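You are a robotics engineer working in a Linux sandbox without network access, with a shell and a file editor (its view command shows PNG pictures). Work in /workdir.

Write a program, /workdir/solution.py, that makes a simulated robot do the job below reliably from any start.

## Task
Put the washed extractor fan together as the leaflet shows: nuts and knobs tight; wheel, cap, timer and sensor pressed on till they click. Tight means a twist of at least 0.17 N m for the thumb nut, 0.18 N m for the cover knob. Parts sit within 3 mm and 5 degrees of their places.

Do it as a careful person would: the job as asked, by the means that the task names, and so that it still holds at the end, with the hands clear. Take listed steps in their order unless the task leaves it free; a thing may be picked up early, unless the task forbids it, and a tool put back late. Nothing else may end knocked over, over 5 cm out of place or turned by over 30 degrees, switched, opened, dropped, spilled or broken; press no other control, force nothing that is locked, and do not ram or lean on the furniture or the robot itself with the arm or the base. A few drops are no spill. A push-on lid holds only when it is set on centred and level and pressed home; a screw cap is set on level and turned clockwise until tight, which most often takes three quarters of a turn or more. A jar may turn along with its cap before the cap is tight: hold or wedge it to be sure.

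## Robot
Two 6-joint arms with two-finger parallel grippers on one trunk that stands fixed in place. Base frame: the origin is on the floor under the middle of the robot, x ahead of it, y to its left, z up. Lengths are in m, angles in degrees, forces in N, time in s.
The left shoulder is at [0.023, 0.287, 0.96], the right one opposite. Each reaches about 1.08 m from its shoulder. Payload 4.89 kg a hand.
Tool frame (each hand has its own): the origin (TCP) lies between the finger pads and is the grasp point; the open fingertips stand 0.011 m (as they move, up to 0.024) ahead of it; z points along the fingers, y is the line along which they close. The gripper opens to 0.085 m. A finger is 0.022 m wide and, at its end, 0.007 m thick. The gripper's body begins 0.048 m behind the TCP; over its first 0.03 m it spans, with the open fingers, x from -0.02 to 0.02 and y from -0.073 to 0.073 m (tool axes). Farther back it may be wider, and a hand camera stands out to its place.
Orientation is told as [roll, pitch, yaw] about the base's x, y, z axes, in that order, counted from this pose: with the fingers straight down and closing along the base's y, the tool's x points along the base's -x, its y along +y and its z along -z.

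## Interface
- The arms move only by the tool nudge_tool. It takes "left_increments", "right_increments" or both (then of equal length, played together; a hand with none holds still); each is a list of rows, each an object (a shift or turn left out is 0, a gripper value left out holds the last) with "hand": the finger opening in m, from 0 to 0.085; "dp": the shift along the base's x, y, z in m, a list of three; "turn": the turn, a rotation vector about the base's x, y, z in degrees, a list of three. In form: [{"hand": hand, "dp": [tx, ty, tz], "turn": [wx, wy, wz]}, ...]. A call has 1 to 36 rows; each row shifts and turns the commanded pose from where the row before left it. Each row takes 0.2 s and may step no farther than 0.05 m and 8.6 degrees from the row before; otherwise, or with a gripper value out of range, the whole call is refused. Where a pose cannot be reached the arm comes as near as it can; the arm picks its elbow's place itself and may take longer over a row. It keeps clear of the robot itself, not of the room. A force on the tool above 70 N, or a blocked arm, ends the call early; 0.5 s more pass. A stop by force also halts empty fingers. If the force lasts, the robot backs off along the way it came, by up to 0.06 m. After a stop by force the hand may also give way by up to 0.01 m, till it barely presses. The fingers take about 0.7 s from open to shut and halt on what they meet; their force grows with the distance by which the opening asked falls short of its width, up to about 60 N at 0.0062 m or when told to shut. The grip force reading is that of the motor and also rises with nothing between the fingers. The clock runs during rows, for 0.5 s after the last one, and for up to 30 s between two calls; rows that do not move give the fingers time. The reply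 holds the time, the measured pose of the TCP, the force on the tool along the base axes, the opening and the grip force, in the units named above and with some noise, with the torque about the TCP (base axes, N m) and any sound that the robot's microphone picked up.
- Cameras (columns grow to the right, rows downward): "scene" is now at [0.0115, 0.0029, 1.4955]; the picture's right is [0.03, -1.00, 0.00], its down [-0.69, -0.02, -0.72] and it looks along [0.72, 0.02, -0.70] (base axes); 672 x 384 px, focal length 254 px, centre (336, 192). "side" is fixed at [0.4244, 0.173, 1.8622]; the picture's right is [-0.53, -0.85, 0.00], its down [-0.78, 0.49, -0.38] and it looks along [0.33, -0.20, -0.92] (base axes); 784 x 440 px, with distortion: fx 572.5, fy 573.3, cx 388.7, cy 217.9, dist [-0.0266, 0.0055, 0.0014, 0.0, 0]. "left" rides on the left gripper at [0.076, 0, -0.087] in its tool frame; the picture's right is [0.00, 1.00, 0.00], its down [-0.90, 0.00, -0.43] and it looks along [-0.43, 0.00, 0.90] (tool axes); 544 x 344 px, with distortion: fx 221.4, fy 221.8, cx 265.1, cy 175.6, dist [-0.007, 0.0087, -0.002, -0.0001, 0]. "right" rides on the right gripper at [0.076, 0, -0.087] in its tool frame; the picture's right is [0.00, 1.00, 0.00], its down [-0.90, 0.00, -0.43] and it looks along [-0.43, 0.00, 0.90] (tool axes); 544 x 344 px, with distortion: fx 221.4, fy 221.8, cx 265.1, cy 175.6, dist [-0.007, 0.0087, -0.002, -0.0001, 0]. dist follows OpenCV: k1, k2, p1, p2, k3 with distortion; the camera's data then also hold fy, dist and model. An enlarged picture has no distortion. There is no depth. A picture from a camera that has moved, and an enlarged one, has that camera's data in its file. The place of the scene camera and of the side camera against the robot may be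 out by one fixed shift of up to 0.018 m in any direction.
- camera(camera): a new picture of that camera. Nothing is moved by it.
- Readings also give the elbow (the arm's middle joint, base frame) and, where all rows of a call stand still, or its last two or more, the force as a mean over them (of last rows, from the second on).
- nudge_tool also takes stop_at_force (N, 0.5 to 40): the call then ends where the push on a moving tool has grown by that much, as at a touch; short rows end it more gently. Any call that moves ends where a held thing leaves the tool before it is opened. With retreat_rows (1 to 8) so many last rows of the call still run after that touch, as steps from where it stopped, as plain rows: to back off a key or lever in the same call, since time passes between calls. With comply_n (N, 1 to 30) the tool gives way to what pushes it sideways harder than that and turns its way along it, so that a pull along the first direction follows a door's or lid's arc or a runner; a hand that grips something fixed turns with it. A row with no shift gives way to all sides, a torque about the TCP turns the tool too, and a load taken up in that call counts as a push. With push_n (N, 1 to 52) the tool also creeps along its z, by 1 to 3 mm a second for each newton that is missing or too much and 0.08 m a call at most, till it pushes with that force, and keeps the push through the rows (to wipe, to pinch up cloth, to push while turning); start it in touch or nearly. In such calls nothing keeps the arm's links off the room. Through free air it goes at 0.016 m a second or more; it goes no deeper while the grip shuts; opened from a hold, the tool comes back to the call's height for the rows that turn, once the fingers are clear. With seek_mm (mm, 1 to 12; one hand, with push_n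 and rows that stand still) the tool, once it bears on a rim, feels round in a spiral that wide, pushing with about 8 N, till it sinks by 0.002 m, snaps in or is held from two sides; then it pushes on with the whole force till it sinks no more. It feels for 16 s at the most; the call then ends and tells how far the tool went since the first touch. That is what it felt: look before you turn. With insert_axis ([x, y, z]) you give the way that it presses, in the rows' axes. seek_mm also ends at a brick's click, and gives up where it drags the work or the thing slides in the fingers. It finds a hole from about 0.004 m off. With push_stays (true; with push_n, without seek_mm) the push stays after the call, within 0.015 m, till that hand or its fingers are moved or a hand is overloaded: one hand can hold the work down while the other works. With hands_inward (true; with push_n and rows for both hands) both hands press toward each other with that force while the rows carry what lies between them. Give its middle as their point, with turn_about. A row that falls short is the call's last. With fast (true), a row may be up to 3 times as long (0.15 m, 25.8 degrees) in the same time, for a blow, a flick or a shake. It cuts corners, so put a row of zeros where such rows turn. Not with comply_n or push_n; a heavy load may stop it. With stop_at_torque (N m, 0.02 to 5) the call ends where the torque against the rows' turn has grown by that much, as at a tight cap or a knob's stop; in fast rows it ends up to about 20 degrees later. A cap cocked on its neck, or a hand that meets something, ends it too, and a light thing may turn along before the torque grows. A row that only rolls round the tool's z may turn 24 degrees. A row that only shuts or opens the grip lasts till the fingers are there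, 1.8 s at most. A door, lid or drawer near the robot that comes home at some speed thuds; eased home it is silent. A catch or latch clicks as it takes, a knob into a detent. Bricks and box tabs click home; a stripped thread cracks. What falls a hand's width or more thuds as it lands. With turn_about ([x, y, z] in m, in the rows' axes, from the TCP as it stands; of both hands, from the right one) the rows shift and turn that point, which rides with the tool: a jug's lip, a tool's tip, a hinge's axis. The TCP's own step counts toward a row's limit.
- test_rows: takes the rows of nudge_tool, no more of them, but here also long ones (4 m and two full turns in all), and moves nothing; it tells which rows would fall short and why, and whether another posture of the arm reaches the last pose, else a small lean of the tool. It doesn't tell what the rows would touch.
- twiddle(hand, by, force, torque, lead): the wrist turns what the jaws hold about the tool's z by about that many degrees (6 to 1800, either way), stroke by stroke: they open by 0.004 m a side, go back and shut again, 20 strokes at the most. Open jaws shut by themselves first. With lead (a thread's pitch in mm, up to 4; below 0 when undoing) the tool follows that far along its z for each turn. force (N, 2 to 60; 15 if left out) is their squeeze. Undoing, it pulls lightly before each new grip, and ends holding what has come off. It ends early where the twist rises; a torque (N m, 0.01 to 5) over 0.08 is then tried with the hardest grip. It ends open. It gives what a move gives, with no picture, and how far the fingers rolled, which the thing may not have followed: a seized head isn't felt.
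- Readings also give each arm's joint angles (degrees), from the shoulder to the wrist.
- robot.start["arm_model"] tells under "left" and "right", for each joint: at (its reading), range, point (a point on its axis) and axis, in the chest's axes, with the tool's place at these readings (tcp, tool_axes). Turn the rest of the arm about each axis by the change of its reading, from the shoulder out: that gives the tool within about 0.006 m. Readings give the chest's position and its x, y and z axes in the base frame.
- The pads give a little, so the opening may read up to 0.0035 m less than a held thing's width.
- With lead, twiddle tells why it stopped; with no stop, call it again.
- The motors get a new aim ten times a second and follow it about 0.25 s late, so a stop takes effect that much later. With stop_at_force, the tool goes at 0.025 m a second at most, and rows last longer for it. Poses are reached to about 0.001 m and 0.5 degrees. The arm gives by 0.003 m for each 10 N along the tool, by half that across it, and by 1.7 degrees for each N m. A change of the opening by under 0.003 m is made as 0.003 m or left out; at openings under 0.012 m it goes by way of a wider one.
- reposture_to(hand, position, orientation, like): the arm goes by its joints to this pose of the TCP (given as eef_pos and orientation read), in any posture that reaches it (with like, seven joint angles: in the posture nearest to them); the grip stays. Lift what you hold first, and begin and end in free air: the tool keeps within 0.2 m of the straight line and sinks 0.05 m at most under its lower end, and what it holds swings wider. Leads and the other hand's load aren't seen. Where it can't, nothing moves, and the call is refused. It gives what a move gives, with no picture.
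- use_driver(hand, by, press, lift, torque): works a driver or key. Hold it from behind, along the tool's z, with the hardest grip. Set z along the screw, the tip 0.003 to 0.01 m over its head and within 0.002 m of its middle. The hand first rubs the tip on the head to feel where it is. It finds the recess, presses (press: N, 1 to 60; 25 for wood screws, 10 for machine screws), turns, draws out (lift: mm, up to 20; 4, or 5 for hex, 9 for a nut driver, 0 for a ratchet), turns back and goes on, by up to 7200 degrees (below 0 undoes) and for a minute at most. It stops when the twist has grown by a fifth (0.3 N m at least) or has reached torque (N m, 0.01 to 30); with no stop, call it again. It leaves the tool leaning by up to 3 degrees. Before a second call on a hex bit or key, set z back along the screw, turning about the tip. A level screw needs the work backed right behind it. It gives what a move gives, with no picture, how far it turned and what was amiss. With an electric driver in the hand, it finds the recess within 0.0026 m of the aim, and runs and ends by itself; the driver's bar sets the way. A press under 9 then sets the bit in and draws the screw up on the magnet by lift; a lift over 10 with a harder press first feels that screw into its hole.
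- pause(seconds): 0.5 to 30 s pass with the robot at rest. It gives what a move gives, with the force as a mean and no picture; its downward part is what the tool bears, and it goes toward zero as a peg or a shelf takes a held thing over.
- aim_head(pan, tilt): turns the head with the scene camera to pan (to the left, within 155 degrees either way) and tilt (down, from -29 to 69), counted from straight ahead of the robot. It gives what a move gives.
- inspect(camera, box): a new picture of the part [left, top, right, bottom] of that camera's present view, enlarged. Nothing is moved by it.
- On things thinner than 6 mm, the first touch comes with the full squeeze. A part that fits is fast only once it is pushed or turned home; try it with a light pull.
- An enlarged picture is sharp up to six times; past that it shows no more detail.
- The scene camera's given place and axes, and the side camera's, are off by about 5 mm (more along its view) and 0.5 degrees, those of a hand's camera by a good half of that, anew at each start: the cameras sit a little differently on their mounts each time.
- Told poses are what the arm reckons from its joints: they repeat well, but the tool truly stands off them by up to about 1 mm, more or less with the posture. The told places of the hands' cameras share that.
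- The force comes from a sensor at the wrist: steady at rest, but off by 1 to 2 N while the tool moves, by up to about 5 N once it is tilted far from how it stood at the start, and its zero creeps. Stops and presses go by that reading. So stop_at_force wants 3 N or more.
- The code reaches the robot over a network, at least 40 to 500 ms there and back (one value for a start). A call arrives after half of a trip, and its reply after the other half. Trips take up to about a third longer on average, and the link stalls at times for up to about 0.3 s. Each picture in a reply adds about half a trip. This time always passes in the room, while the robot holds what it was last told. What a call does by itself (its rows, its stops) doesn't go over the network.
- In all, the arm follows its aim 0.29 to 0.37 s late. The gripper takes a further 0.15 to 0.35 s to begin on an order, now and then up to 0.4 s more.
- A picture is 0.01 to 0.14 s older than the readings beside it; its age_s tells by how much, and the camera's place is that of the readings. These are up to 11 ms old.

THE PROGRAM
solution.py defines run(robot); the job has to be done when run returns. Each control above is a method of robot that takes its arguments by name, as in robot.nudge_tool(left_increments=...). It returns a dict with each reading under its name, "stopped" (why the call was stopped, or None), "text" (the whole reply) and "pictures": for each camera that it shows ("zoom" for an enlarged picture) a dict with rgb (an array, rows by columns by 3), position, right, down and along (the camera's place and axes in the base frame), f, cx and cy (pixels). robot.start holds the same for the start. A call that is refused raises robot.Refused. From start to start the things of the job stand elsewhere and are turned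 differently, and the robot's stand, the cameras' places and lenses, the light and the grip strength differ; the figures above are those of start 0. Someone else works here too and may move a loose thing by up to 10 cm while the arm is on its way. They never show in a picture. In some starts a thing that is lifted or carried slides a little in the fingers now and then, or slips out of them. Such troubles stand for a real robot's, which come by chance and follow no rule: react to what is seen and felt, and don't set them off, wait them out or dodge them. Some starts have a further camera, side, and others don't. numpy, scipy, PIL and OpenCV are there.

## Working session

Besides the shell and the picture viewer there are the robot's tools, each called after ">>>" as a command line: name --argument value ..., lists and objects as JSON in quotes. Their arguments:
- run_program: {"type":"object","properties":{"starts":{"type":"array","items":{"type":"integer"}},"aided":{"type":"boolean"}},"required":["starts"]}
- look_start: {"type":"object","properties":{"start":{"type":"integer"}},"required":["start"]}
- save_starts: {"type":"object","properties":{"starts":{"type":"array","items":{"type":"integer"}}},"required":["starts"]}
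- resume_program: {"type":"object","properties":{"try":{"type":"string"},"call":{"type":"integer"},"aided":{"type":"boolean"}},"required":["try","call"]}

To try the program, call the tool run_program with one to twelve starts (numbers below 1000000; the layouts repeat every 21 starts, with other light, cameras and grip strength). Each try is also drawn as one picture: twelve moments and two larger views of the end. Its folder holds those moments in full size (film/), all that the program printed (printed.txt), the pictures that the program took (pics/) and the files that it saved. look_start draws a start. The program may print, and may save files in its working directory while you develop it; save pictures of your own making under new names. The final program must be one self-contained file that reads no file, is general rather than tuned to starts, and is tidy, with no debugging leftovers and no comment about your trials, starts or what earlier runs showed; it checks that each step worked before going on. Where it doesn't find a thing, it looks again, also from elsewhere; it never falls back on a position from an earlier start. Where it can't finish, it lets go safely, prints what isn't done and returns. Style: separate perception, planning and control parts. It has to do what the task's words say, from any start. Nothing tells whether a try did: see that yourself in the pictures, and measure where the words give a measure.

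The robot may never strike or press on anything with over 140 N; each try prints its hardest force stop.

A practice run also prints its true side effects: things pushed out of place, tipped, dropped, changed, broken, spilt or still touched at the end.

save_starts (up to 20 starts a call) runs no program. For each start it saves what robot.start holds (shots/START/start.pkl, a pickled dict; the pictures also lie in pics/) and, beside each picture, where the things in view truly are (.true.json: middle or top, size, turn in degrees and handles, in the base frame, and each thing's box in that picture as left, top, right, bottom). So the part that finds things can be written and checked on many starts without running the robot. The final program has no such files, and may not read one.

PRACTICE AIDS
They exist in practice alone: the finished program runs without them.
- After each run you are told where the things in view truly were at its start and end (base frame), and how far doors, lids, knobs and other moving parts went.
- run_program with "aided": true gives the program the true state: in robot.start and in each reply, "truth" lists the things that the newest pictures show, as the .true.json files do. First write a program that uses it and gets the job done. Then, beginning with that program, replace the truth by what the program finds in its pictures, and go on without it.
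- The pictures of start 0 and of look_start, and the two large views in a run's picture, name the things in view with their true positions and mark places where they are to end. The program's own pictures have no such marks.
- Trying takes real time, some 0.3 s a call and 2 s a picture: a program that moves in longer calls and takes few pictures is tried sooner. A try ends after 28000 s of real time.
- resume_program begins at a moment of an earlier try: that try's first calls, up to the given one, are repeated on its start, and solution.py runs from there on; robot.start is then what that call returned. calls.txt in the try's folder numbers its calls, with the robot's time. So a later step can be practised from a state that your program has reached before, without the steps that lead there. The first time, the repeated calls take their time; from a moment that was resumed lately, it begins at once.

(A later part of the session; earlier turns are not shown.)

```bash
cd /workdir/dev; cat src/00_head.py src/01_trace.py src/02_debug.py src/10_geometry.py src/20_shapes.py src/22_models.py src/24_kinds.py
```

```text
"""Puts the extractor fan together as its leaflet shows.

The parts of the program, in their order:
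  geometry and models  what the fan's parts and the gripper look like
  perception           finding and measuring them in the pictures of the hand cameras
  planning             reach, clearance, grasps and paths
  control              moving the arms, and the skills built on that
  the job              the leaflet's steps, each one checked
"""

import math
import re
from collections import namedtuple
from dataclasses import dataclass, field
from functools import cached_property, lru_cache, partial
from itertools import product

import cv2
import numpy as np
from scipy.spatial import ConvexHull
from scipy.spatial.transform import Rotation


class Setback(Exception):
    """A step did not go as planned."""


TRACE = 2
LOG = []
_print = print
def print(*a): LOG.append(' '.join(map(str, a))); _print(*a)
def trace(level, *items):
    if level <= TRACE:
        LOG.append(' '.join(map(str, ('  ' * level + f'[{len(SHOTS) - 1}]', *(f'{i:.2f}' if isinstance(i, (float, np.floating)) else np.array2string(i, precision=4 if np.abs(i).max() < 1.5 and i.size == 3 else 2, suppress_small=True, max_line_width=200) if isinstance(i, np.ndarray) else i for i in items)))))
import pickle, time
STEPS = 99
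SHOTS = []
class Recorder:
    def __init__(self, robot): self._r = robot
    def __getattr__(self, name):
        f = getattr(self._r, name)
        if name not in ('camera', 'inspect'): return f
        def g(**k):
            r = f(**k); TRUTH[0] = r.get('truth'); return r
        return g
TRUTH = [None]


# ======================================================================================
# Geometry: poses are 4 x 4 matrices, lengths are in m, angles in degrees
# ======================================================================================

MM = 0.001
UP = np.array([0.0, 0.0, 1.0])
TOOL_DOWN = np.diag([-1.0, 1.0, -1.0])


def unit(v):
    v = np.asarray(v, float)
    return v / np.maximum(np.linalg.norm(v, axis=-1, keepdims=True), 1e-12)


def turn(vector):
    """The rotation matrix of a rotation vector."""
    return cv2.Rodrigues(np.radians(np.asarray(vector, float)))[0]


def turn_vector(rotation):
    return Rotation.from_matrix(rotation).as_rotvec(degrees=True)


def rot_x(angle):
    return turn([angle, 0, 0])


def rot_y(angle):
    return turn([0, angle, 0])


def rot_z(angle):
    return turn([0, 0, angle])


def pose(position=(0, 0, 0), rotation=None):
    result = np.eye(4)
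    result[:3, 3] = position
    if rotation is not None:
        result[:3, :3] = rotation
    return result


def inverse(frame):
    return pose(-frame[:3, :3].T @ frame[:3, 3], frame[:3, :3].T)


def apply(frame, points):
    return np.asarray(points, float) @ frame[:3, :3].T + frame[:3, 3]


def shifted(frame, shift):
    return pose(frame[:3, 3] + shift, frame[:3, :3])


def small_pose(six):
    """The pose of a shift in mm and a rotation vector."""
    return pose(np.asarray(six[:3]) * MM, turn(six[3:6]))


def wrap(angle, period=360.0):
    return (angle + period / 2) % period - period / 2


def heading(vector):
    return math.degrees(math.atan2(vector[1], vector[0]))


def angle_between(a, b):
    return math.degrees(math.acos(np.clip(unit(a) @ unit(b), -1, 1)))


def swing(a, b):
    """The least rotation that takes one direction to another."""
    axis = np.cross(a, b)
    return turn(unit(axis if np.linalg.norm(axis) > 1e-9 else np.roll(a, 1)) * angle_between(a, b))


def turned_about(frame, point, rotation):
    return pose(point + rotation @ (frame[:3, 3] - point), rotation @ frame[:3, :3])


def tool_rotation(yaw, pitch=0.0):
    """Fingers down, then pitched about their closing line and turned about the vertical."""
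    return rot_z(yaw) @ rot_y(pitch) @ TOOL_DOWN


# ======================================================================================
# Shapes: wire models for finding things, with the solids that hide the wires
# ======================================================================================

def ring_points(radius, count, phase=0.0):
    angles = np.radians(phase) + np.arange(count) * 2 * np.pi / count
    return radius * np.stack([np.cos(angles), np.sin(angles)], 1)


def rectangle(size_x, size_y):
    return np.array([[1, 1], [-1, 1], [-1, -1], [1, -1]]) * [size_x / 2, size_y / 2]


def extruded(outline, low, high):
    return np.vstack([np.c_[outline, np.full(len(outline), z)] for z in (low, high)])


def hull_planes(corners):
    """Rows (n, d) with n.x <= d inside the convex hull of some points."""
    return np.unique(np.round(ConvexHull(corners).equations, 7), axis=0) * [1, 1, 1, -1]


def ray_span(planes, starts, rays):
    """Where each ray enters and leaves a convex solid, as multiples of its length."""
    speed = rays @ planes[:, :3].T
    speed[np.abs(speed) < 1e-12] = 1e-12
    at = (planes[:, 3] - starts @ planes[:, :3].T) / speed
    return np.where(speed < 0, at, -np.inf).max(1), np.where(speed >= 0, at, np.inf).min(1)


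class Shape:
    """A rigid thing, built in mm from upright boxes, prisms and turned profiles."""

    SKIN = 0.25 * MM

    def __init__(self, spacing=1.5):
        self.spacing = spacing * MM
        self.points, self.tangents = np.zeros((0, 3)), np.zeros((0, 3))
        self.cones, self.fillets = [], []
        self.solids, self.hulls = [], []

    def _wire(self, points, tangents):
        self.points = np.vstack([self.points, points])
        self.tangents = np.vstack([self.tangents, unit(tangents)])

    def _steps(self, length):
        count = max(2, int(length / self.spacing + 0.37))
        return (np.arange(count)[:, None] + 0.5) / count

    def line(self, a, b, trim=0.0):
        a, b = np.array(a) * MM, np.array(b) * MM
        cut = unit(b - a) * trim * MM
        points = a + cut + self._steps(np.linalg.norm(b - a)) * (b - a - 2 * cut)
        self._wire(points, np.tile(b - a, (len(points), 1)))
        return self

    def circle(self, radius, z, at=(0, 0)):
        flat = ring_points(1.0, max(12, len(self._steps(2 * np.pi * radius * MM))))
        self._wire(np.c_[flat * radius + at, np.full(len(flat), z)] * MM,
                   np.c_[-flat[:, 1], flat[:, 0], np.zeros(len(flat))])
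        return self

    def polygon(self, corners, trim=0.0):
        for a, b in zip(corners, np.roll(corners, -1, 0)):
            self.line(a, b, trim)
        return self

    def loop(self, outline, z, trim=0.0):
        return self.polygon(np.c_[outline, np.full(len(outline), z)], trim)

    def convex(self, corners, hollow=None, inset=0.0):
        corners = np.array(corners, float) * MM
        outer = hull_planes(corners) - [0, 0, 0, inset * MM]
        self.solids.append((outer, None if hollow is None else hull_planes(hollow * MM)))
        self.hulls.append(corners)
        return self

    def solid(self, outline, low, high, cavity=None):
        hollow = None if cavity is None else extruded(cavity, low - 9, high + 9)
        return self.convex(extruded(outline, low, high), hollow)

    def prism(self, outline, low, high, cavity=None, foot=True, trim=0.0):
        self.solid(outline, low, high, cavity).loop(outline, high, trim)
        if foot:
            self.loop(outline, low, trim)
        if cavity is not None:
            self.loop(cavity, high, trim)
        if len(outline) == 4 and high - low > 6:
            for corner in outline:
                self.line([*corner, low], [*corner, high], max(trim, 1.0))
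        return self

    def block(self, size, low, radius, at=(0, 0)):
        """A box whose edges are rounded."""
        middle, half = np.array([*at, low + size[2] / 2]), np.array(size) / 2 - radius
        self.convex(extruded(rectangle(*size[:2]) + at, low, low + size[2]), inset=0.3 * radius)
        for along, first, second in (np.roll(np.eye(3), k, 0) for k in range(3)):
            for a, b in ((first, second), (first, -second), (-first, second), (-first, -second)):
                steps = self._steps(2 * half @ along * MM) * 2 - 1
                if half @ along > 2:
                    axis = (middle + (a + b + steps * along) * half) * MM
                    self.fillets.append((axis, along, a, b, radius * MM))
        return self

    def turned(self, profile, at=(0, 0), bore=None, rims=None):
        """A profile of (radius, z) from the bottom up; rims lists the corners that show as edges."""
        cavity = None if bore is None else ring_points(bore, 24) + at
        for (r0, z0), (r1, z1) in zip(profile, profile[1:]):
            if z1 > z0:
                corners = [np.c_[ring_points(r, 24) + at, np.full(24, z)] for r, z in ((r0, z0), (r1, z1))]
                self.convex(np.vstack(corners), None if bore is None else extruded(cavity, z0 - 9, z1 + 9))
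                self.cones.append((np.array(at) * MM, r0 * MM, z0 * MM, r1 * MM, z1 * MM))
        for index in range(len(profile)) if rims is None else rims:
            self.circle(*profile[index], at)
        if bore is not None:
            self.circle(bore, profile[-1][1], at)
        return self

    @cached_property
    def corners(self):
        return np.vstack(self.hulls)

    @cached_property
    def middle(self):
        return (self.corners.min(0) + self.corners.max(0)) / 2

    @cached_property
    def radius(self):
        return float(np.linalg.norm(self.corners - self.middle, axis=1).max())

    def wires(self, eye):
        """Points and directions of the edges and of the outlines that round faces show to an eye."""
        points, tangents = [self.points], [self.tangents]
        for at, r0, z0, r1, z1 in self.cones:
            away = eye[:2] - at
            grazing = (r0 + (r1 - r0) / (z1 - z0) * (eye[2] - z0)) / max(np.linalg.norm(away), 1e-9)
            if abs(grazing) > 0.95 or z1 - z0 < 1.5 * MM:
                continue
            for side in (1, -1):
                angle = math.atan2(away[1], away[0]) + side * math.acos(grazing)
                out = np.array([math.cos(angle), math.sin(angle)])
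                a, b = np.r_[at + r0 * out, z0], np.r_[at + r1 * out, z1]
                points.append(a + self._steps(z1 - z0) * (b - a))
                tangents.append(np.tile(unit(b - a), (len(points[-1]), 1)))
        for axis, along, a, b, radius in self.fillets:
            on_a, on_b = (eye - axis[0]) @ a, (eye - axis[0]) @ b
            if on_a > 0 or on_b > 0:
                out = a + b if min(on_a, on_b) > 0 else abs(on_b) * a + abs(on_a) * b
                points.append(axis + radius * unit(out))
                tangents.append(np.tile(along, (len(axis), 1)))
        return np.vstack(points), np.vstack(tangents)

    def hides(self, points, eye, grow=-SKIN):
        """Which points this shape, grown all round by so much, hides from an eye."""
        rays = eye - points
        hidden = np.zeros(len(points), bool)
        for outer, inner in self.solids:
            enter, leave = ray_span(outer + [0, 0, 0, grow], points, rays)
            enter, leave = np.maximum(enter, 0), np.minimum(leave, 1)
            hit = enter < leave
            if inner is not None and hit.any():
                hole_enter, hole_leave = ray_span(inner - [0, 0, 0, grow], points, rays)
                hit &= (hole_enter > enter) | (hole_leave < leave)
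            hidden |= hit
        return hidden


# ======================================================================================
# Models of the fan's parts (mm, from the middle of each one's underside) and of the gripper
# ======================================================================================

PLATE_SIZE, PLATE_HEIGHT, COVER_HEIGHT = np.array([176, 236]), 24, 99.5
MOTOR_SEAT, SENSOR_SEAT, TIMER_SEAT, FILTER_SEAT = (0, 16), (52, 78), (50, -60), (-38, -52)
STUDS = ((42, 16), (-42, 16))
POSTS = ((0, 92), (0, -92))


def plate_shape():
    """The base plate on its battens, from the middle of its top face."""
    shape = Shape(3).prism(rectangle(*PLATE_SIZE), -4.5, 0, trim=2)
    for side in (90, -90):
        shape.prism(rectangle(209.5, 29.5) + (0, side), -PLATE_HEIGHT, -4.5, trim=1)
    for at in STUDS:
        shape.turned([(6.1, 0), (6.1, 30.5), (3, 30.5), (3, 46), (2, 47)], at, rims=[0, 1, 4])
    for at in POSTS:
        shape.turned([(7.8, 0), (6.6, 97), (3, 97), (3, 112), (2, 113)], at, rims=[0, 1, 4])
    shape.turned([(27.9, 0), (27.9, 6)], MOTOR_SEAT, bore=24.7, rims=[1])
    shape.turned([(12.3, 0), (12.3, 12.3)], SENSOR_SEAT)
    shape.prism(rectangle(33, 43) + TIMER_SEAT, 0, 13, trim=1)
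    return shape.prism(rectangle(67.4, 21.4) + FILTER_SEAT, 0, 15, trim=1)


def motor_shape():
    shape = Shape().turned([(24, 0), (24, 30)]).circle(24, 9).circle(24, 20.5)
    shape.prism(rectangle(22, 106), 30, 32.5, foot=False).circle(3.7, 32.5, (0, 42)).circle(3.7, 32.5, (0, -42))
    return shape.turned([(8, 32.5), (8, 49), (3, 49), (3, 87), (2, 88)], rims=[0, 1, 4])


def nut_shape():
    shape = Shape(1).turned([(7, 0), (7, 3.5)], rims=[0])
    return shape.prism(ring_points(12.45, 12), 3.5, 13).circle(3.4, 13)


def wheel_shape():
    shape = Shape(2).turned([(46, 0), (46, 3)], rims=[0]).turned([(46, 20), (46, 22.5)], bore=40.9, rims=[1])
    shape.solid(ring_points(44, 24), 3, 20, cavity=ring_points(35, 24))
    return shape.turned([(11, 3), (11, 32)], bore=3.1, rims=[1])


def cap_shape():
    return Shape(1).turned([(9, 0), (9, 7.5), (8, 11.2), (5, 12)], rims=[0, 2])


def sensor_shape():
    shape = Shape(1).turned([(7.7, 0), (9, 1), (9, 31.3), (6.7, 34)], rims=[0, 3])
    for stripe in (21.6, 24.6, 27.6):
        shape.circle(9, stripe - 0.37).circle(9, stripe + 0.37)
    return shape


def timer_shape():
    return Shape(1).block((36, 26, 34), 0, 2).turned([(6.1, 34), (6.1, 36)])


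def filter_shape():
    shape = Shape().block((14, 60, 50), 0, 1.5)
    for x in (7, -7):
        shape.polygon([(x, 25, 5.5), (x, 25, 45.5), (x, -25, 45.5), (x, -25, 5.5)])
    return shape


def cover_shape():
    shape = Shape(3).prism(rectangle(224, 164), 0, COVER_HEIGHT, trim=2).block((66, 13, 21), 95.5, 2)
    return shape.circle(3.45, COVER_HEIGHT, (92, 0)).circle(3.45, COVER_HEIGHT, (-92, 0))


def knob_shape():
    shape = Shape(1).turned([(9, 0), (9, 6)], rims=[0]).prism(ring_points(15, 12), 6, 17)
    return shape.prism(ring_points(12, 12), 17, 20, foot=False)


def leaflet_shape():
    """A card that leans back on a strut; it faces along -x."""
    face = [(-96, 210, 2), (-96, -210, 2), (70, -210, 265), (70, 210, 265)]
    return Shape(6).polygon(face, trim=5).convex(face + [(96, 210, 0), (96, -210, 0)])


FINGER_WIDTH = 22 * MM
WIDEST_GAP = 85 * MM
CAMERA_MOUNT = pose([0.076, 0, -0.087], rot_z(90) @ rot_x(-25.46))


def tip_reach(gap):
    """How far the fingertips stand ahead of the tool's origin."""
    return float(np.interp(gap, [0.025, 0.05, 0.07, WIDEST_GAP], [0.024, 0.021, 0.0165, 0.011]))


@lru_cache(None)
def gripper_shape(gap_mm):
    """Fingers, linkages and palm in the tool's frame."""
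    half, tip = gap_mm / 2, tip_reach(gap_mm * MM) / MM
    knuckle = 64 + 9 * gap_mm / 85
    slabs = [(11, [(half, tip), (half + 7, tip), (half + 7, tip - 38), (half, tip - 38)]),
             (11, [(half + 7, tip - 4), (half + 13, tip - 7), (half + 13, tip - 42), (half + 7, tip - 42)]),
             (13.5, [(half + 7, tip - 28), (half + 29, tip - 41), (half + 31, tip - 50), (half, tip - 45)]),
             (13.5, [(half + 18, tip - 46), (half + 31, tip - 46), (knuckle, -58), (knuckle, -78), (40, -78)]),
             (19.5, [(half, tip - 40), (half + 14, tip - 38), (half + 16, tip - 48), (24, -60), (4, -56)])]
    shape = Shape().solid(rectangle(39, 84), -80, -48)
    for width, outline in slabs:
        for side in (1, -1):
            shape.convex([(x, side * y, z) for y, z in outline for x in (width, -width)])
    return shape


# ======================================================================================
# The kinds of things on the table
# ======================================================================================

Grip = namedtuple("Grip", "width at across lowest")
Grip.__doc__ = "Pads this far apart meet round the point at, closing along across, no lower than lowest."


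@dataclass(eq=False)
class Kind:
    """period is the turn after which a thing looks the same (0 if round). lies lists its own
    directions that point down as it is laid out, tumbles those that may do so after a fall.
    shows is the part of its outline that has to be in sight against the table to find it."""

    name: str
    shape: Shape
    paints: tuple
    period: float
    grips: list = field(default_factory=list)
    lies: tuple = ((0, 0, -1),)
    tumbles: tuple = ()
    shows: float = 0.7
    faces_robot: bool = False

    def resting(self, down, yaw, spot):
        """The pose of such a thing with its middle above a spot on a level surface."""
        rotation = rot_z(yaw) @ swing(down, -UP)
        position = spot - rotation @ self.shape.middle
        position[2] = spot[2] - (self.shape.corners @ rotation[2]).min()
        return pose(position, rotation)

    def yaws(self, down, step):
        if self.faces_robot:
            return np.arange(-40, 41, 5)
        period = self.period if abs(down[2]) == 1 else 360
        return np.arange(0, max(period, 1), step)


def grips_round(width, height, lowest, step=15, first=0):
    return [grip(width, height, (*across, 0), lowest) for across in ring_points(1, 360 // step, first)[:180 // step]]


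def grip(width, height, across, lowest):
    return Grip(width * MM, UP * height * MM, unit(across), lowest * MM)


X, Y, Z = (1, 0, 0), (0, 1, 0), (0, 0, 1)
ON_A_FLAT = (math.cos(math.pi / 12), math.sin(math.pi / 12), 0)

PLATE = Kind("base plate", plate_shape(), ("grey", "dark", "brown"), 360)
LEAFLET = Kind("leaflet", leaflet_shape(), ("grey", "dark", "blue", "red", "amber", "green", "brown"), 360,
               shows=0.1, faces_robot=True)
MOTOR = Kind("motor", motor_shape(), ("grey", "dark", "amber", "brown"), 180, grips_round(16, 43, 35))
NUT = Kind("thumb nut", nut_shape(), ("amber",), 30, grips_round(24, 8.5, 3.5, 30, 15), tumbles=(Z, ON_A_FLAT))
WHEEL = Kind("wheel", wheel_shape(), ("blue",), 0, grips_round(22, 24, 14))
CAP = Kind("cap", cap_shape(), ("red",), 0, grips_round(18, 5, 1.5), tumbles=(Z, X))
SENSOR = Kind("sensor", sensor_shape(), ("amber",), 0,
              grips_round(18, 24, 17) + [grip(18, 10, Y, 17), grip(34, 17, Z, 0)],
              lies=(X, (0, 0, -1)), tumbles=(Z,))
TIMER = Kind("timer", timer_shape(), ("green",), 180,
             [grip(26, 24, Y, 17), grip(36, 24, X, 17), grip(36, 18, Z, 0)],
             lies=(Y, (0, 0, -1)), tumbles=(X, Z))
FILTER = Kind("filter", filter_shape(), ("grey", "dark"), 180, [grip(14, 40, X, 38), grip(60, 40, Y, 38)],
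              tumbles=(X, Y))
COVER = Kind("cover", cover_shape(), ("grey", "dark"), 180, [grip(13, 110, Y, 102)])
KNOB = Kind("knob", knob_shape(), ("dark",), 30, grips_round(29.3, 12, 5, 30, 15), tumbles=(Z, ON_A_FLAT))

INVENTORY = (PLATE, COVER, LEAFLET, WHEEL, TIMER, CAP, SENSOR, NUT, NUT, FILTER, MOTOR, KNOB, KNOB)


@dataclass(eq=False)
class Thing:
    """One thing and what is known of it. A lost thing keeps the pose that it was last seen in,
    if any; held is its pose in the frame of the tool while a hand has it."""

    kind: Kind
    pose: np.ndarray = None
    lost: bool = True
    fixed: bool = False
    fallen: bool = False
    held: np.ndarray = None

    @property
    def middle(self):
        return apply(self.pose, self.kind.shape.middle)

    @property
    def corners(self):
        return apply(self.pose, self.kind.shape.corners)

    @property
    def floor(self):
        return self.corners[:, 2].min()

    @property
    def rests(self):
        return self.kind.lies + (self.kind.tumbles if self.fallen else ())


@dataclass
class Seat:
    """Where a part belongs on the plate or on another part (mm), and at which yaws. On its way down
    it meets its seat entry mm above that place, and slips on to slip mm above it at most. Then it
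    is pressed home by the fingertips, press_gap mm apart, or screwed down to a torque."""

    kind: Kind
    at: tuple
    height: float
    entry: float
    slip: float
    yaws: tuple = tuple(range(0, 360, 15))
    press_gap: float = None
    torque: float = None
    on: Kind = PLATE

    def poses(self, base):
        return np.array([base @ pose(np.r_[self.at, self.height] * MM, rot_z(yaw)) for yaw in self.yaws])


CROSSWISE = (90, -90)
LEAFLET_STEPS = (
    Seat(MOTOR, MOTOR_SEAT, 0, 17, 1.5, CROSSWISE),
    *(Seat(NUT, stud, 32.5, 14.5, 9, torque=0.17) for stud in STUDS),
    Seat(WHEEL, (0, 0), 49, 39, 8, press_gap=13, on=MOTOR),
    Seat(CAP, (0, 0), 81, 7, 4, press_gap=0, on=MOTOR),
    Seat(SENSOR, SENSOR_SEAT, 0, 12.3, 5, press_gap=0),
    Seat(TIMER, TIMER_SEAT, 0, 13, 5, CROSSWISE, press_gap=17),
    Seat(FILTER, FILTER_SEAT, 0, 15, 1.5, CROSSWISE),
    Seat(COVER, (0, 0), 0, 16.5, 1.5, CROSSWISE),
    *(Seat(KNOB, post, COVER_HEIGHT, 13, 9, torque=0.18) for post in POSTS))
```

```bash
cd /workdir/dev; cat src/30_edges.py src/35_finding.py src/38_eye.py
```

```text
# ======================================================================================
# Perception: pictures, and fitting shapes to the edges in them
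# ======================================================================================

PIXEL_MIDDLE = 0.5
FAINT_EDGE = 0.05


class Picture:
    """One picture of a hand camera, without distortion, with the hand's state when it was taken."""

    def __init__(self, data, told_position, gap, eye):
        self.f, self.centre = float(data["f"]), np.array([data["cx"], data["cy"]], float)
        self.rgb = np.asarray(data["rgb"])
        self.size = np.array(self.rgb.shape[1::-1])
        if "dist" in data:
            lens = np.array([[self.f, 0, self.centre[0]], [0, data["fy"], self.centre[1]], [0, 0, 1]])
            plain = lens.copy()
            plain[1, 1] = self.f
            source, _ = cv2.initUndistortRectifyMap(lens, np.asarray(data["dist"], float), None, plain,
                                                    self.rgb.shape[1::-1], cv2.CV_32FC2)
            self.rgb = sample(self.rgb, source)
        axes = Rotation.from_matrix(np.array([data["right"], data["down"], data["along"]]).T).as_matrix()
        self.told = pose(told_position, axes @ CAMERA_MOUNT[:3, :3].T)
        self.gripper = gripper_shape(round(gap / MM))
        self.eye = eye
        self._blurred = {}

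    @property
    def tool(self):
        return shifted(self.told, self.eye.bias)

    @property
    def camera(self):
        return self.tool @ self.eye.mount

    def features(self, blur):
        """Log brightness and two colour channels, in which shadows show little."""
        blur = round(blur * 2) / 2
        if blur not in self._blurred:
            log = np.log(cv2.GaussianBlur(self.rgb.astype(np.float32), (0, 0), blur) + 14)
            mix = np.array([[0.33, 0.34, 0.33], [1.2, -1.2, 0], [-0.5, -0.5, 1.0]], np.float32)
            self._blurred[blur] = cv2.transform(log, mix)
        return self._blurred[blur]

    def project(self, points):
        """Pixels of points that are given in the camera's frame."""
        return points[..., :2] / np.maximum(points[..., 2:], 1e-3) * self.f + self.centre - PIXEL_MIDDLE

    def rays(self, pixels):
        flat = (np.asarray(pixels, float) + PIXEL_MIDDLE - self.centre) / self.f
        return np.concatenate([flat, np.ones_like(flat[..., :1])], -1)

    def contains(self, pixels, border=3):
        return ((pixels >= border) & (pixels <= self.size - 1 - border)).all(-1)


def sample(image, pixels):
    flat = pixels.reshape(len(pixels), -1, 2).astype(np.float32)
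    values = cv2.remap(image, flat, None, cv2.INTER_LINEAR, borderMode=cv2.BORDER_REPLICATE)
    return values.reshape(*pixels.shape[:-1], -1)


def visible_wires(picture, shape, in_camera, screens=()):
    """The wire points in view, with their pixels and the directions across them.

    screens are (shape, pose in the camera, margin) of the other things that may hide them.
    """
    eye = inverse(in_camera)[:3, 3]
    points, tangents = shape.wires(eye)
    seen = apply(in_camera, points)
    pixels = picture.project(seen)
    along = picture.project(apply(in_camera, points + tangents * MM)) - pixels
    keep = picture.contains(pixels) & (seen[:, 2] > 0.02)
    keep &= np.linalg.norm(along, axis=1) > 0.15 * MM * picture.f / np.maximum(seen[:, 2], 0.02)
    keep[keep] = ~shape.hides(points[keep], eye)
    for screen, screen_pose, margin in screens:
        into = inverse(screen_pose)
        keep[keep] = ~screen.hides(apply(into, seen[keep]), into[:3, 3], margin)
    along = unit(along[keep])
    return points[keep], pixels[keep], np.c_[-along[:, 1], along[:, 0]], keep


def find_edges(picture, pixels, across, reach):
    """For each pixel the offset of the likeliest edge across it, and how clear that edge is (0 to 1)."""
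    step = max(0.5, reach / 10)
    blur = max(1.0, step)
    count = int(math.ceil((reach + 1.5) / step)) + 1
    offsets = np.arange(-count, count + 1) * step
    along = np.c_[across[:, 1], -across[:, 0]]
    grid = (pixels[:, None, None] + across[:, None, None] * offsets[:, None, None]
            + along[:, None, None] * (np.array([-2.0, 0.0, 2.0]) * blur)[:, None])
    profile = sample(picture.features(blur), grid).mean(2)
    slope = np.linalg.norm(profile[:, 2:] - profile[:, :-2], axis=2) * (blur + 0.5) / step
    before, middle, after = slope[:, :-2], slope[:, 1:-1], slope[:, 2:]
    clear = middle ** 2 / (middle ** 2 + FAINT_EDGE ** 2)
    offsets = offsets[2:-2]
    merit = np.where((middle > before) & (middle >= after), clear * middle ** 0.3, 0)
    best = np.argmax(merit * np.exp(-1.5 * (offsets / reach) ** 2), 1)
    rows = np.arange(len(pixels))
    low, peak, high = before[rows, best], middle[rows, best], after[rows, best]
    fine = np.clip(0.5 * (low - high) / np.minimum(low - 2 * peak + high, -1e-9), -0.5, 0.5)
    return offsets[best] + fine * step, np.where(merit[rows, best] > 0, clear[rows, best], 0)


Sight = namedtuple("Sight", "picture shape place screens")
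Fit = namedtuple("Fit", "values support share evidence")


def fit_edges(sights, spread, reaches=(4, 2.5, 1.5, 1, 0.7, 0.5), start=None):
    """Find the values for which the shapes' wires lie on the pictures' edges.

    Each sight's place(values) gives its shape's pose in its camera. spread tells how far from
    zero each value is expected, reaches how far (mm) edges are sought in each round. The
    support is the part of the wires in view that found an edge, the share the part in view;
    the evidence counts the wires that found an edge against those that found none.
    """
    spread = np.asarray(spread, float)
    values = np.zeros(len(spread)) if start is None else np.array(start, float)
    for reach in reaches:
        slopes, misses, clears, scales, total = [], [], [], [], 0
        for sight in sights:
            in_camera = sight.place(values)
            points, pixels, across, keep = visible_wires(sight.picture, sight.shape, in_camera, sight.screens)
            total += len(keep)
            if len(points) < 5:
                continue
            per_mm = sight.picture.f * MM / np.median(apply(in_camera, points)[:, 2])
            offsets, clear = find_edges(sight.picture, pixels, across, max(1.5, reach * per_mm))
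            moved = [sight.picture.project(apply(sight.place(values + nudge), points)) - pixels
                     for nudge in np.eye(len(values)) * 0.01]
            slopes.append((np.array(moved) * across).sum(2).T / 0.01 / per_mm)
            misses.append(offsets / per_mm)
            clears.append(clear)
            scales.append(np.full(len(points), max(0.35 * reach, 0.5 / per_mm)))
        if not slopes:
            return Fit(values, 0.0, 0.0, 0.0)
        slope, miss, clear, scale = (np.concatenate(part) for part in (slopes, misses, clears, scales))
        change = np.zeros(len(values))
        for _ in range(6):
            weight = clear / (1 + ((miss - slope @ change) / scale) ** 2) ** 2 / (4 * scale) ** 2
            normal = (slope.T * weight) @ slope + np.diag(spread ** -2)
            change = np.linalg.solve(normal, (slope.T * weight) @ miss - values / spread ** 2)
        values = values + change
    support = float(np.mean(clear * np.exp(-0.125 * ((miss - slope @ change) / scale) ** 2)))
    return Fit(values, support, len(miss) / total, (support - 0.4) * len(miss))


# ======================================================================================
# Perception: finding things by their paint and outline
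# ======================================================================================

# log(red / green) and log(blue / green), counted from the table's green
PAINTS = {"table": (0, 0), "grey": (0.13, 0.19), "brown": (0.26, 0.02), "amber": (0.33, -0.62),
          "red": (0.8, 0.1), "blue": (-0.3, 0.5), "green": (-0.45, -0.16)}
DARK = -0.2

Guess = namedtuple("Guess", "score pose shown")


def outline_mask(size, polygons):
    mask = np.zeros((size[1], size[0]), np.uint8)
    for polygon in polygons:
        corners = cv2.convexHull(np.clip(polygon * 8, -1e6, 1e6).round().astype(np.int32))
        cv2.fillConvexPoly(mask, corners, 1, cv2.LINE_8, 3)
    return mask


def grown(mask, by):
    return cv2.dilate(mask, cv2.getStructuringElement(cv2.MORPH_ELLIPSE, (2 * by + 1, 2 * by + 1)))


def large_patches(mask):
    """A mask without its rim, and without the patches that are small beside its largest."""
    _, labels, stats, _ = cv2.connectedComponentsWithStats(cv2.erode(mask.astype(np.uint8), np.ones((7, 7))))
    areas = np.r_[0, stats[1:, cv2.CC_STAT_AREA]]
    return (areas > 0.1 * areas.max())[labels]


def log_colours(picture):
    log = np.log(cv2.GaussianBlur(picture.rgb.astype(np.float32), (0, 0), 0.8) + 8)
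    return np.dstack([log[..., 0] - log[..., 1], log[..., 2] - log[..., 1], log.mean(2)])


def table_colour(picture):
    """The log colour of the table in a picture, or None where too little of it shows."""
    colours = log_colours(picture).reshape(-1, 3)
    green = colours[np.abs(colours[:, 0] + colours[:, 1] + 0.42) < 0.17]
    return np.median(green, 0) if len(green) > 0.08 * len(colours) else None


class PaintMap:
    """The paint of each pixel of a picture, and which pixels known things account for."""

    def __init__(self, picture):
        self.picture = picture
        colours = log_colours(picture) - picture.eye.table
        nearest = np.argmin([np.hypot(colours[..., 0] - r, colours[..., 1] - b) for r, b in PAINTS.values()], 0)
        self.paints = {name: nearest == index for index, name in enumerate(PAINTS)}
        self.paints["dark"] = self.paints["grey"] & (colours[..., 2] < DARK)
        self.paints["grey"] &= ~self.paints["dark"]
        self.table_top = np.argwhere(large_patches(self.paints["table"]))[:, ::-1]
        beyond = grown(outline_mask(picture.size, [self.table_top] if len(self.table_top) else []), 3) == 0
        self.covered = beyond & self.painted(("grey", "brown"))
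        self.cover(picture.gripper, picture.tool, ("grey", "dark", "brown"), 0.004)

    def painted(self, paints):
        return np.any([self.paints[name] for name in paints], 0)

    def cover(self, shape, where, paints, margin=0.004):
        picture = self.picture
        in_camera = inverse(picture.camera) @ where
        hulls = [apply(in_camera, hull) for hull in shape.hulls]
        mask = outline_mask(picture.size, [picture.project(hull) for hull in hulls if hull[:, 2].max() > 0.02])
        distance = max(np.linalg.norm(apply(in_camera, shape.middle)), 0.1)
        self.covered |= grown(mask, 1 + int(margin * picture.f / distance)).astype(bool) & self.painted(paints)

    def layers(self, kind):
        """Per pixel: has the kind's paint, tells against an outline there, and can be judged
        inside an outline and outside it."""
        painted = self.painted(kind.paints)
        against = np.where(painted, 1, 0.5 * ~self.paints["table"]) * ~self.covered
        return np.dstack([painted & ~self.covered, against, ~self.covered, ~(painted & self.covered)]).astype(np.float32)


class Search:
    """Slides the outlines of one kind of thing over a picture, flattened onto a level plane."""

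    BAND = 4

    def __init__(self, paint_map, kind, floor):
        self.picture, self.kind, self.floor = paint_map.picture, kind, floor
        self.eye = self.picture.camera[:3, 3]
        self.level = floor + min(kind.shape.middle[2] - kind.shape.corners[:, 2].min(), 0.03)
        self.cell = max(kind.shape.radius / 30, 0.7 * MM)
        self.layers = paint_map.layers(kind)

    def flattened(self, centre, half, cell):
        """The layers over a square of so many cells each way from a point."""
        cells = np.array([[cell, 0, centre[0] - half * cell], [0, cell, centre[1] - half * cell],
                          [0, 0, self.level], [0, 0, 1]])
        lens = np.c_[np.eye(3, 2) * self.picture.f, np.r_[self.picture.centre - PIXEL_MIDDLE, 1]]
        return cv2.warpPerspective(self.layers, lens @ inverse(self.picture.camera)[:3] @ cells,
                                   (2 * half + 1,) * 2, flags=cv2.INTER_LINEAR | cv2.WARP_INVERSE_MAP)

    def cast(self, points):
        """Where points show on the plane."""
        drop = np.maximum(self.eye[2] - points[:, 2:], 0.25 * (self.eye[2] - self.level))
        return self.eye[:2] + (points[:, :2] - self.eye[:2]) * (self.eye[2] - self.level) / drop

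    def blobs(self, centre, span, most):
        """The middles of the likeliest patches of the kind's paint and size."""
        cell = max(self.kind.shape.radius / 6, 0.002)
        half, size = int(span / cell) + 1, int(self.kind.shape.radius / cell) | 1
        own = self.flattened(centre, half, cell)[..., 0]
        merit = cv2.GaussianBlur(own, (0, 0), size / 3) - 0.7 * cv2.GaussianBlur(own, (0, 0), size)
        rows, columns = np.nonzero((merit == cv2.dilate(merit, np.ones((size, size)))) & (merit > 0.15))
        order = np.argsort(-merit[rows, columns])[:most]
        return centre[:2] + (np.c_[columns, rows][order] - half) * cell

    def slide(self, where, span):
        """The best shift of a pose, by up to span, and how well its outline then matches."""
        middle = apply(where, self.kind.shape.middle)
        polygons = [(self.cast(apply(where, hull)) - middle[:2]) / self.cell for hull in self.kind.shape.hulls]
        corners = np.vstack(polygons)
        centre = np.round((corners.min(0) + corners.max(0)) / 2)
        half, play = int(np.abs(corners - centre).max()) + self.BAND + 2, int(span / self.cell)
        inside = outline_mask((2 * half + 1,) * 2, [polygon - centre + half for polygon in polygons])
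        band = grown(inside, self.BAND + 1) - grown(inside, 1)
        own, against, seen, beside = cv2.split(self.flattened(middle[:2] + centre * self.cell, half + play, self.cell))

        def share(layer, mask):
            return cv2.matchTemplate(layer, (mask / mask.sum()).astype(np.float32), cv2.TM_CCORR)

        shown = share(seen, inside)
        filled = share(own, inside) / np.maximum(shown, self.kind.shows)
        scores = filled * (1 - (share(against, band) + 0.02) / (share(beside, band) + 0.02))
        _, score, _, at = cv2.minMaxLoc(scores)
        return Guess(score, shifted(where, np.r_[(np.array(at) - play) * self.cell, 0]), shown[play, play])

    def poses_at(self, spot, rests, step=15):
        """The poses that match best near a spot, one for each way that the thing may lie."""
        kind, guesses = self.kind, []
        for down in rests:
            tries = [self.slide(kind.resting(down, yaw, np.r_[spot[:2], self.floor]), 0.6 * kind.shape.radius)
                     for yaw in kind.yaws(down, step)]
            scores = np.array([guess.score for guess in tries])
            peaks = (scores >= np.roll(scores, 1)) & (scores >= np.roll(scores, -1)) & (scores > 0.75 * scores.max())
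            guesses += [self.slide(guess.pose, 0.2 * kind.shape.radius) for guess, peak in zip(tries, peaks) if peak]
        return sorted(guesses, key=lambda guess: -guess.score)

    def find(self, centre, span, rests, most=4):
        """For each likely patch within span of a point its poses, the best patch first."""
        patches = [self.poses_at(spot, rests) for spot in self.blobs(centre, span, most)]
        return sorted(filter(None, patches), key=lambda guesses: -guesses[0].score)


class Eye:
    """The camera on one hand, with what is known of its errors: how it is mounted, how it sees
    the table's green, and the bias by which the hand stands off its told place."""

    def __init__(self, robot, arm):
        self.robot, self.arm = robot, arm
        self.mount, self.bias = CAMERA_MOUNT, np.zeros(3)
        self.lens = self._picture(robot.start["pictures"][arm.side])
        self.table = table_colour(self.lens)

    def _picture(self, data):
        return Picture(data, self.arm.reading("eef_pos"), self.arm.gap, self)

    def wide(self):
        picture = self._picture(self.robot.camera(camera=self.arm.side)["pictures"][self.arm.side])
        table = table_colour(picture)
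        self.table = self.table if table is None else table
        return picture

    def zoom(self, points, margin):
        """An enlarged picture of some points and so much round them."""
        size = self.lens.size
        seen = apply(inverse(self.arm.tool @ self.mount), points)
        pixels = np.clip(self.lens.project(seen), 0, size)
        extent = np.ptp(pixels, axis=0) + 2 * margin * self.lens.f / max(np.median(seen[:, 2]), 0.05)
        half = size / 2 * np.clip((extent / size).max(), 1 / 6, 1)
        middle = np.clip((pixels.min(0) + pixels.max(0)) / 2, half, size - half)
        box = [int(round(edge)) for edge in (*(middle - half), *(middle + half))]
        return self._picture(self.robot.inspect(camera=self.arm.side, box=box)["pictures"]["zoom"])
```

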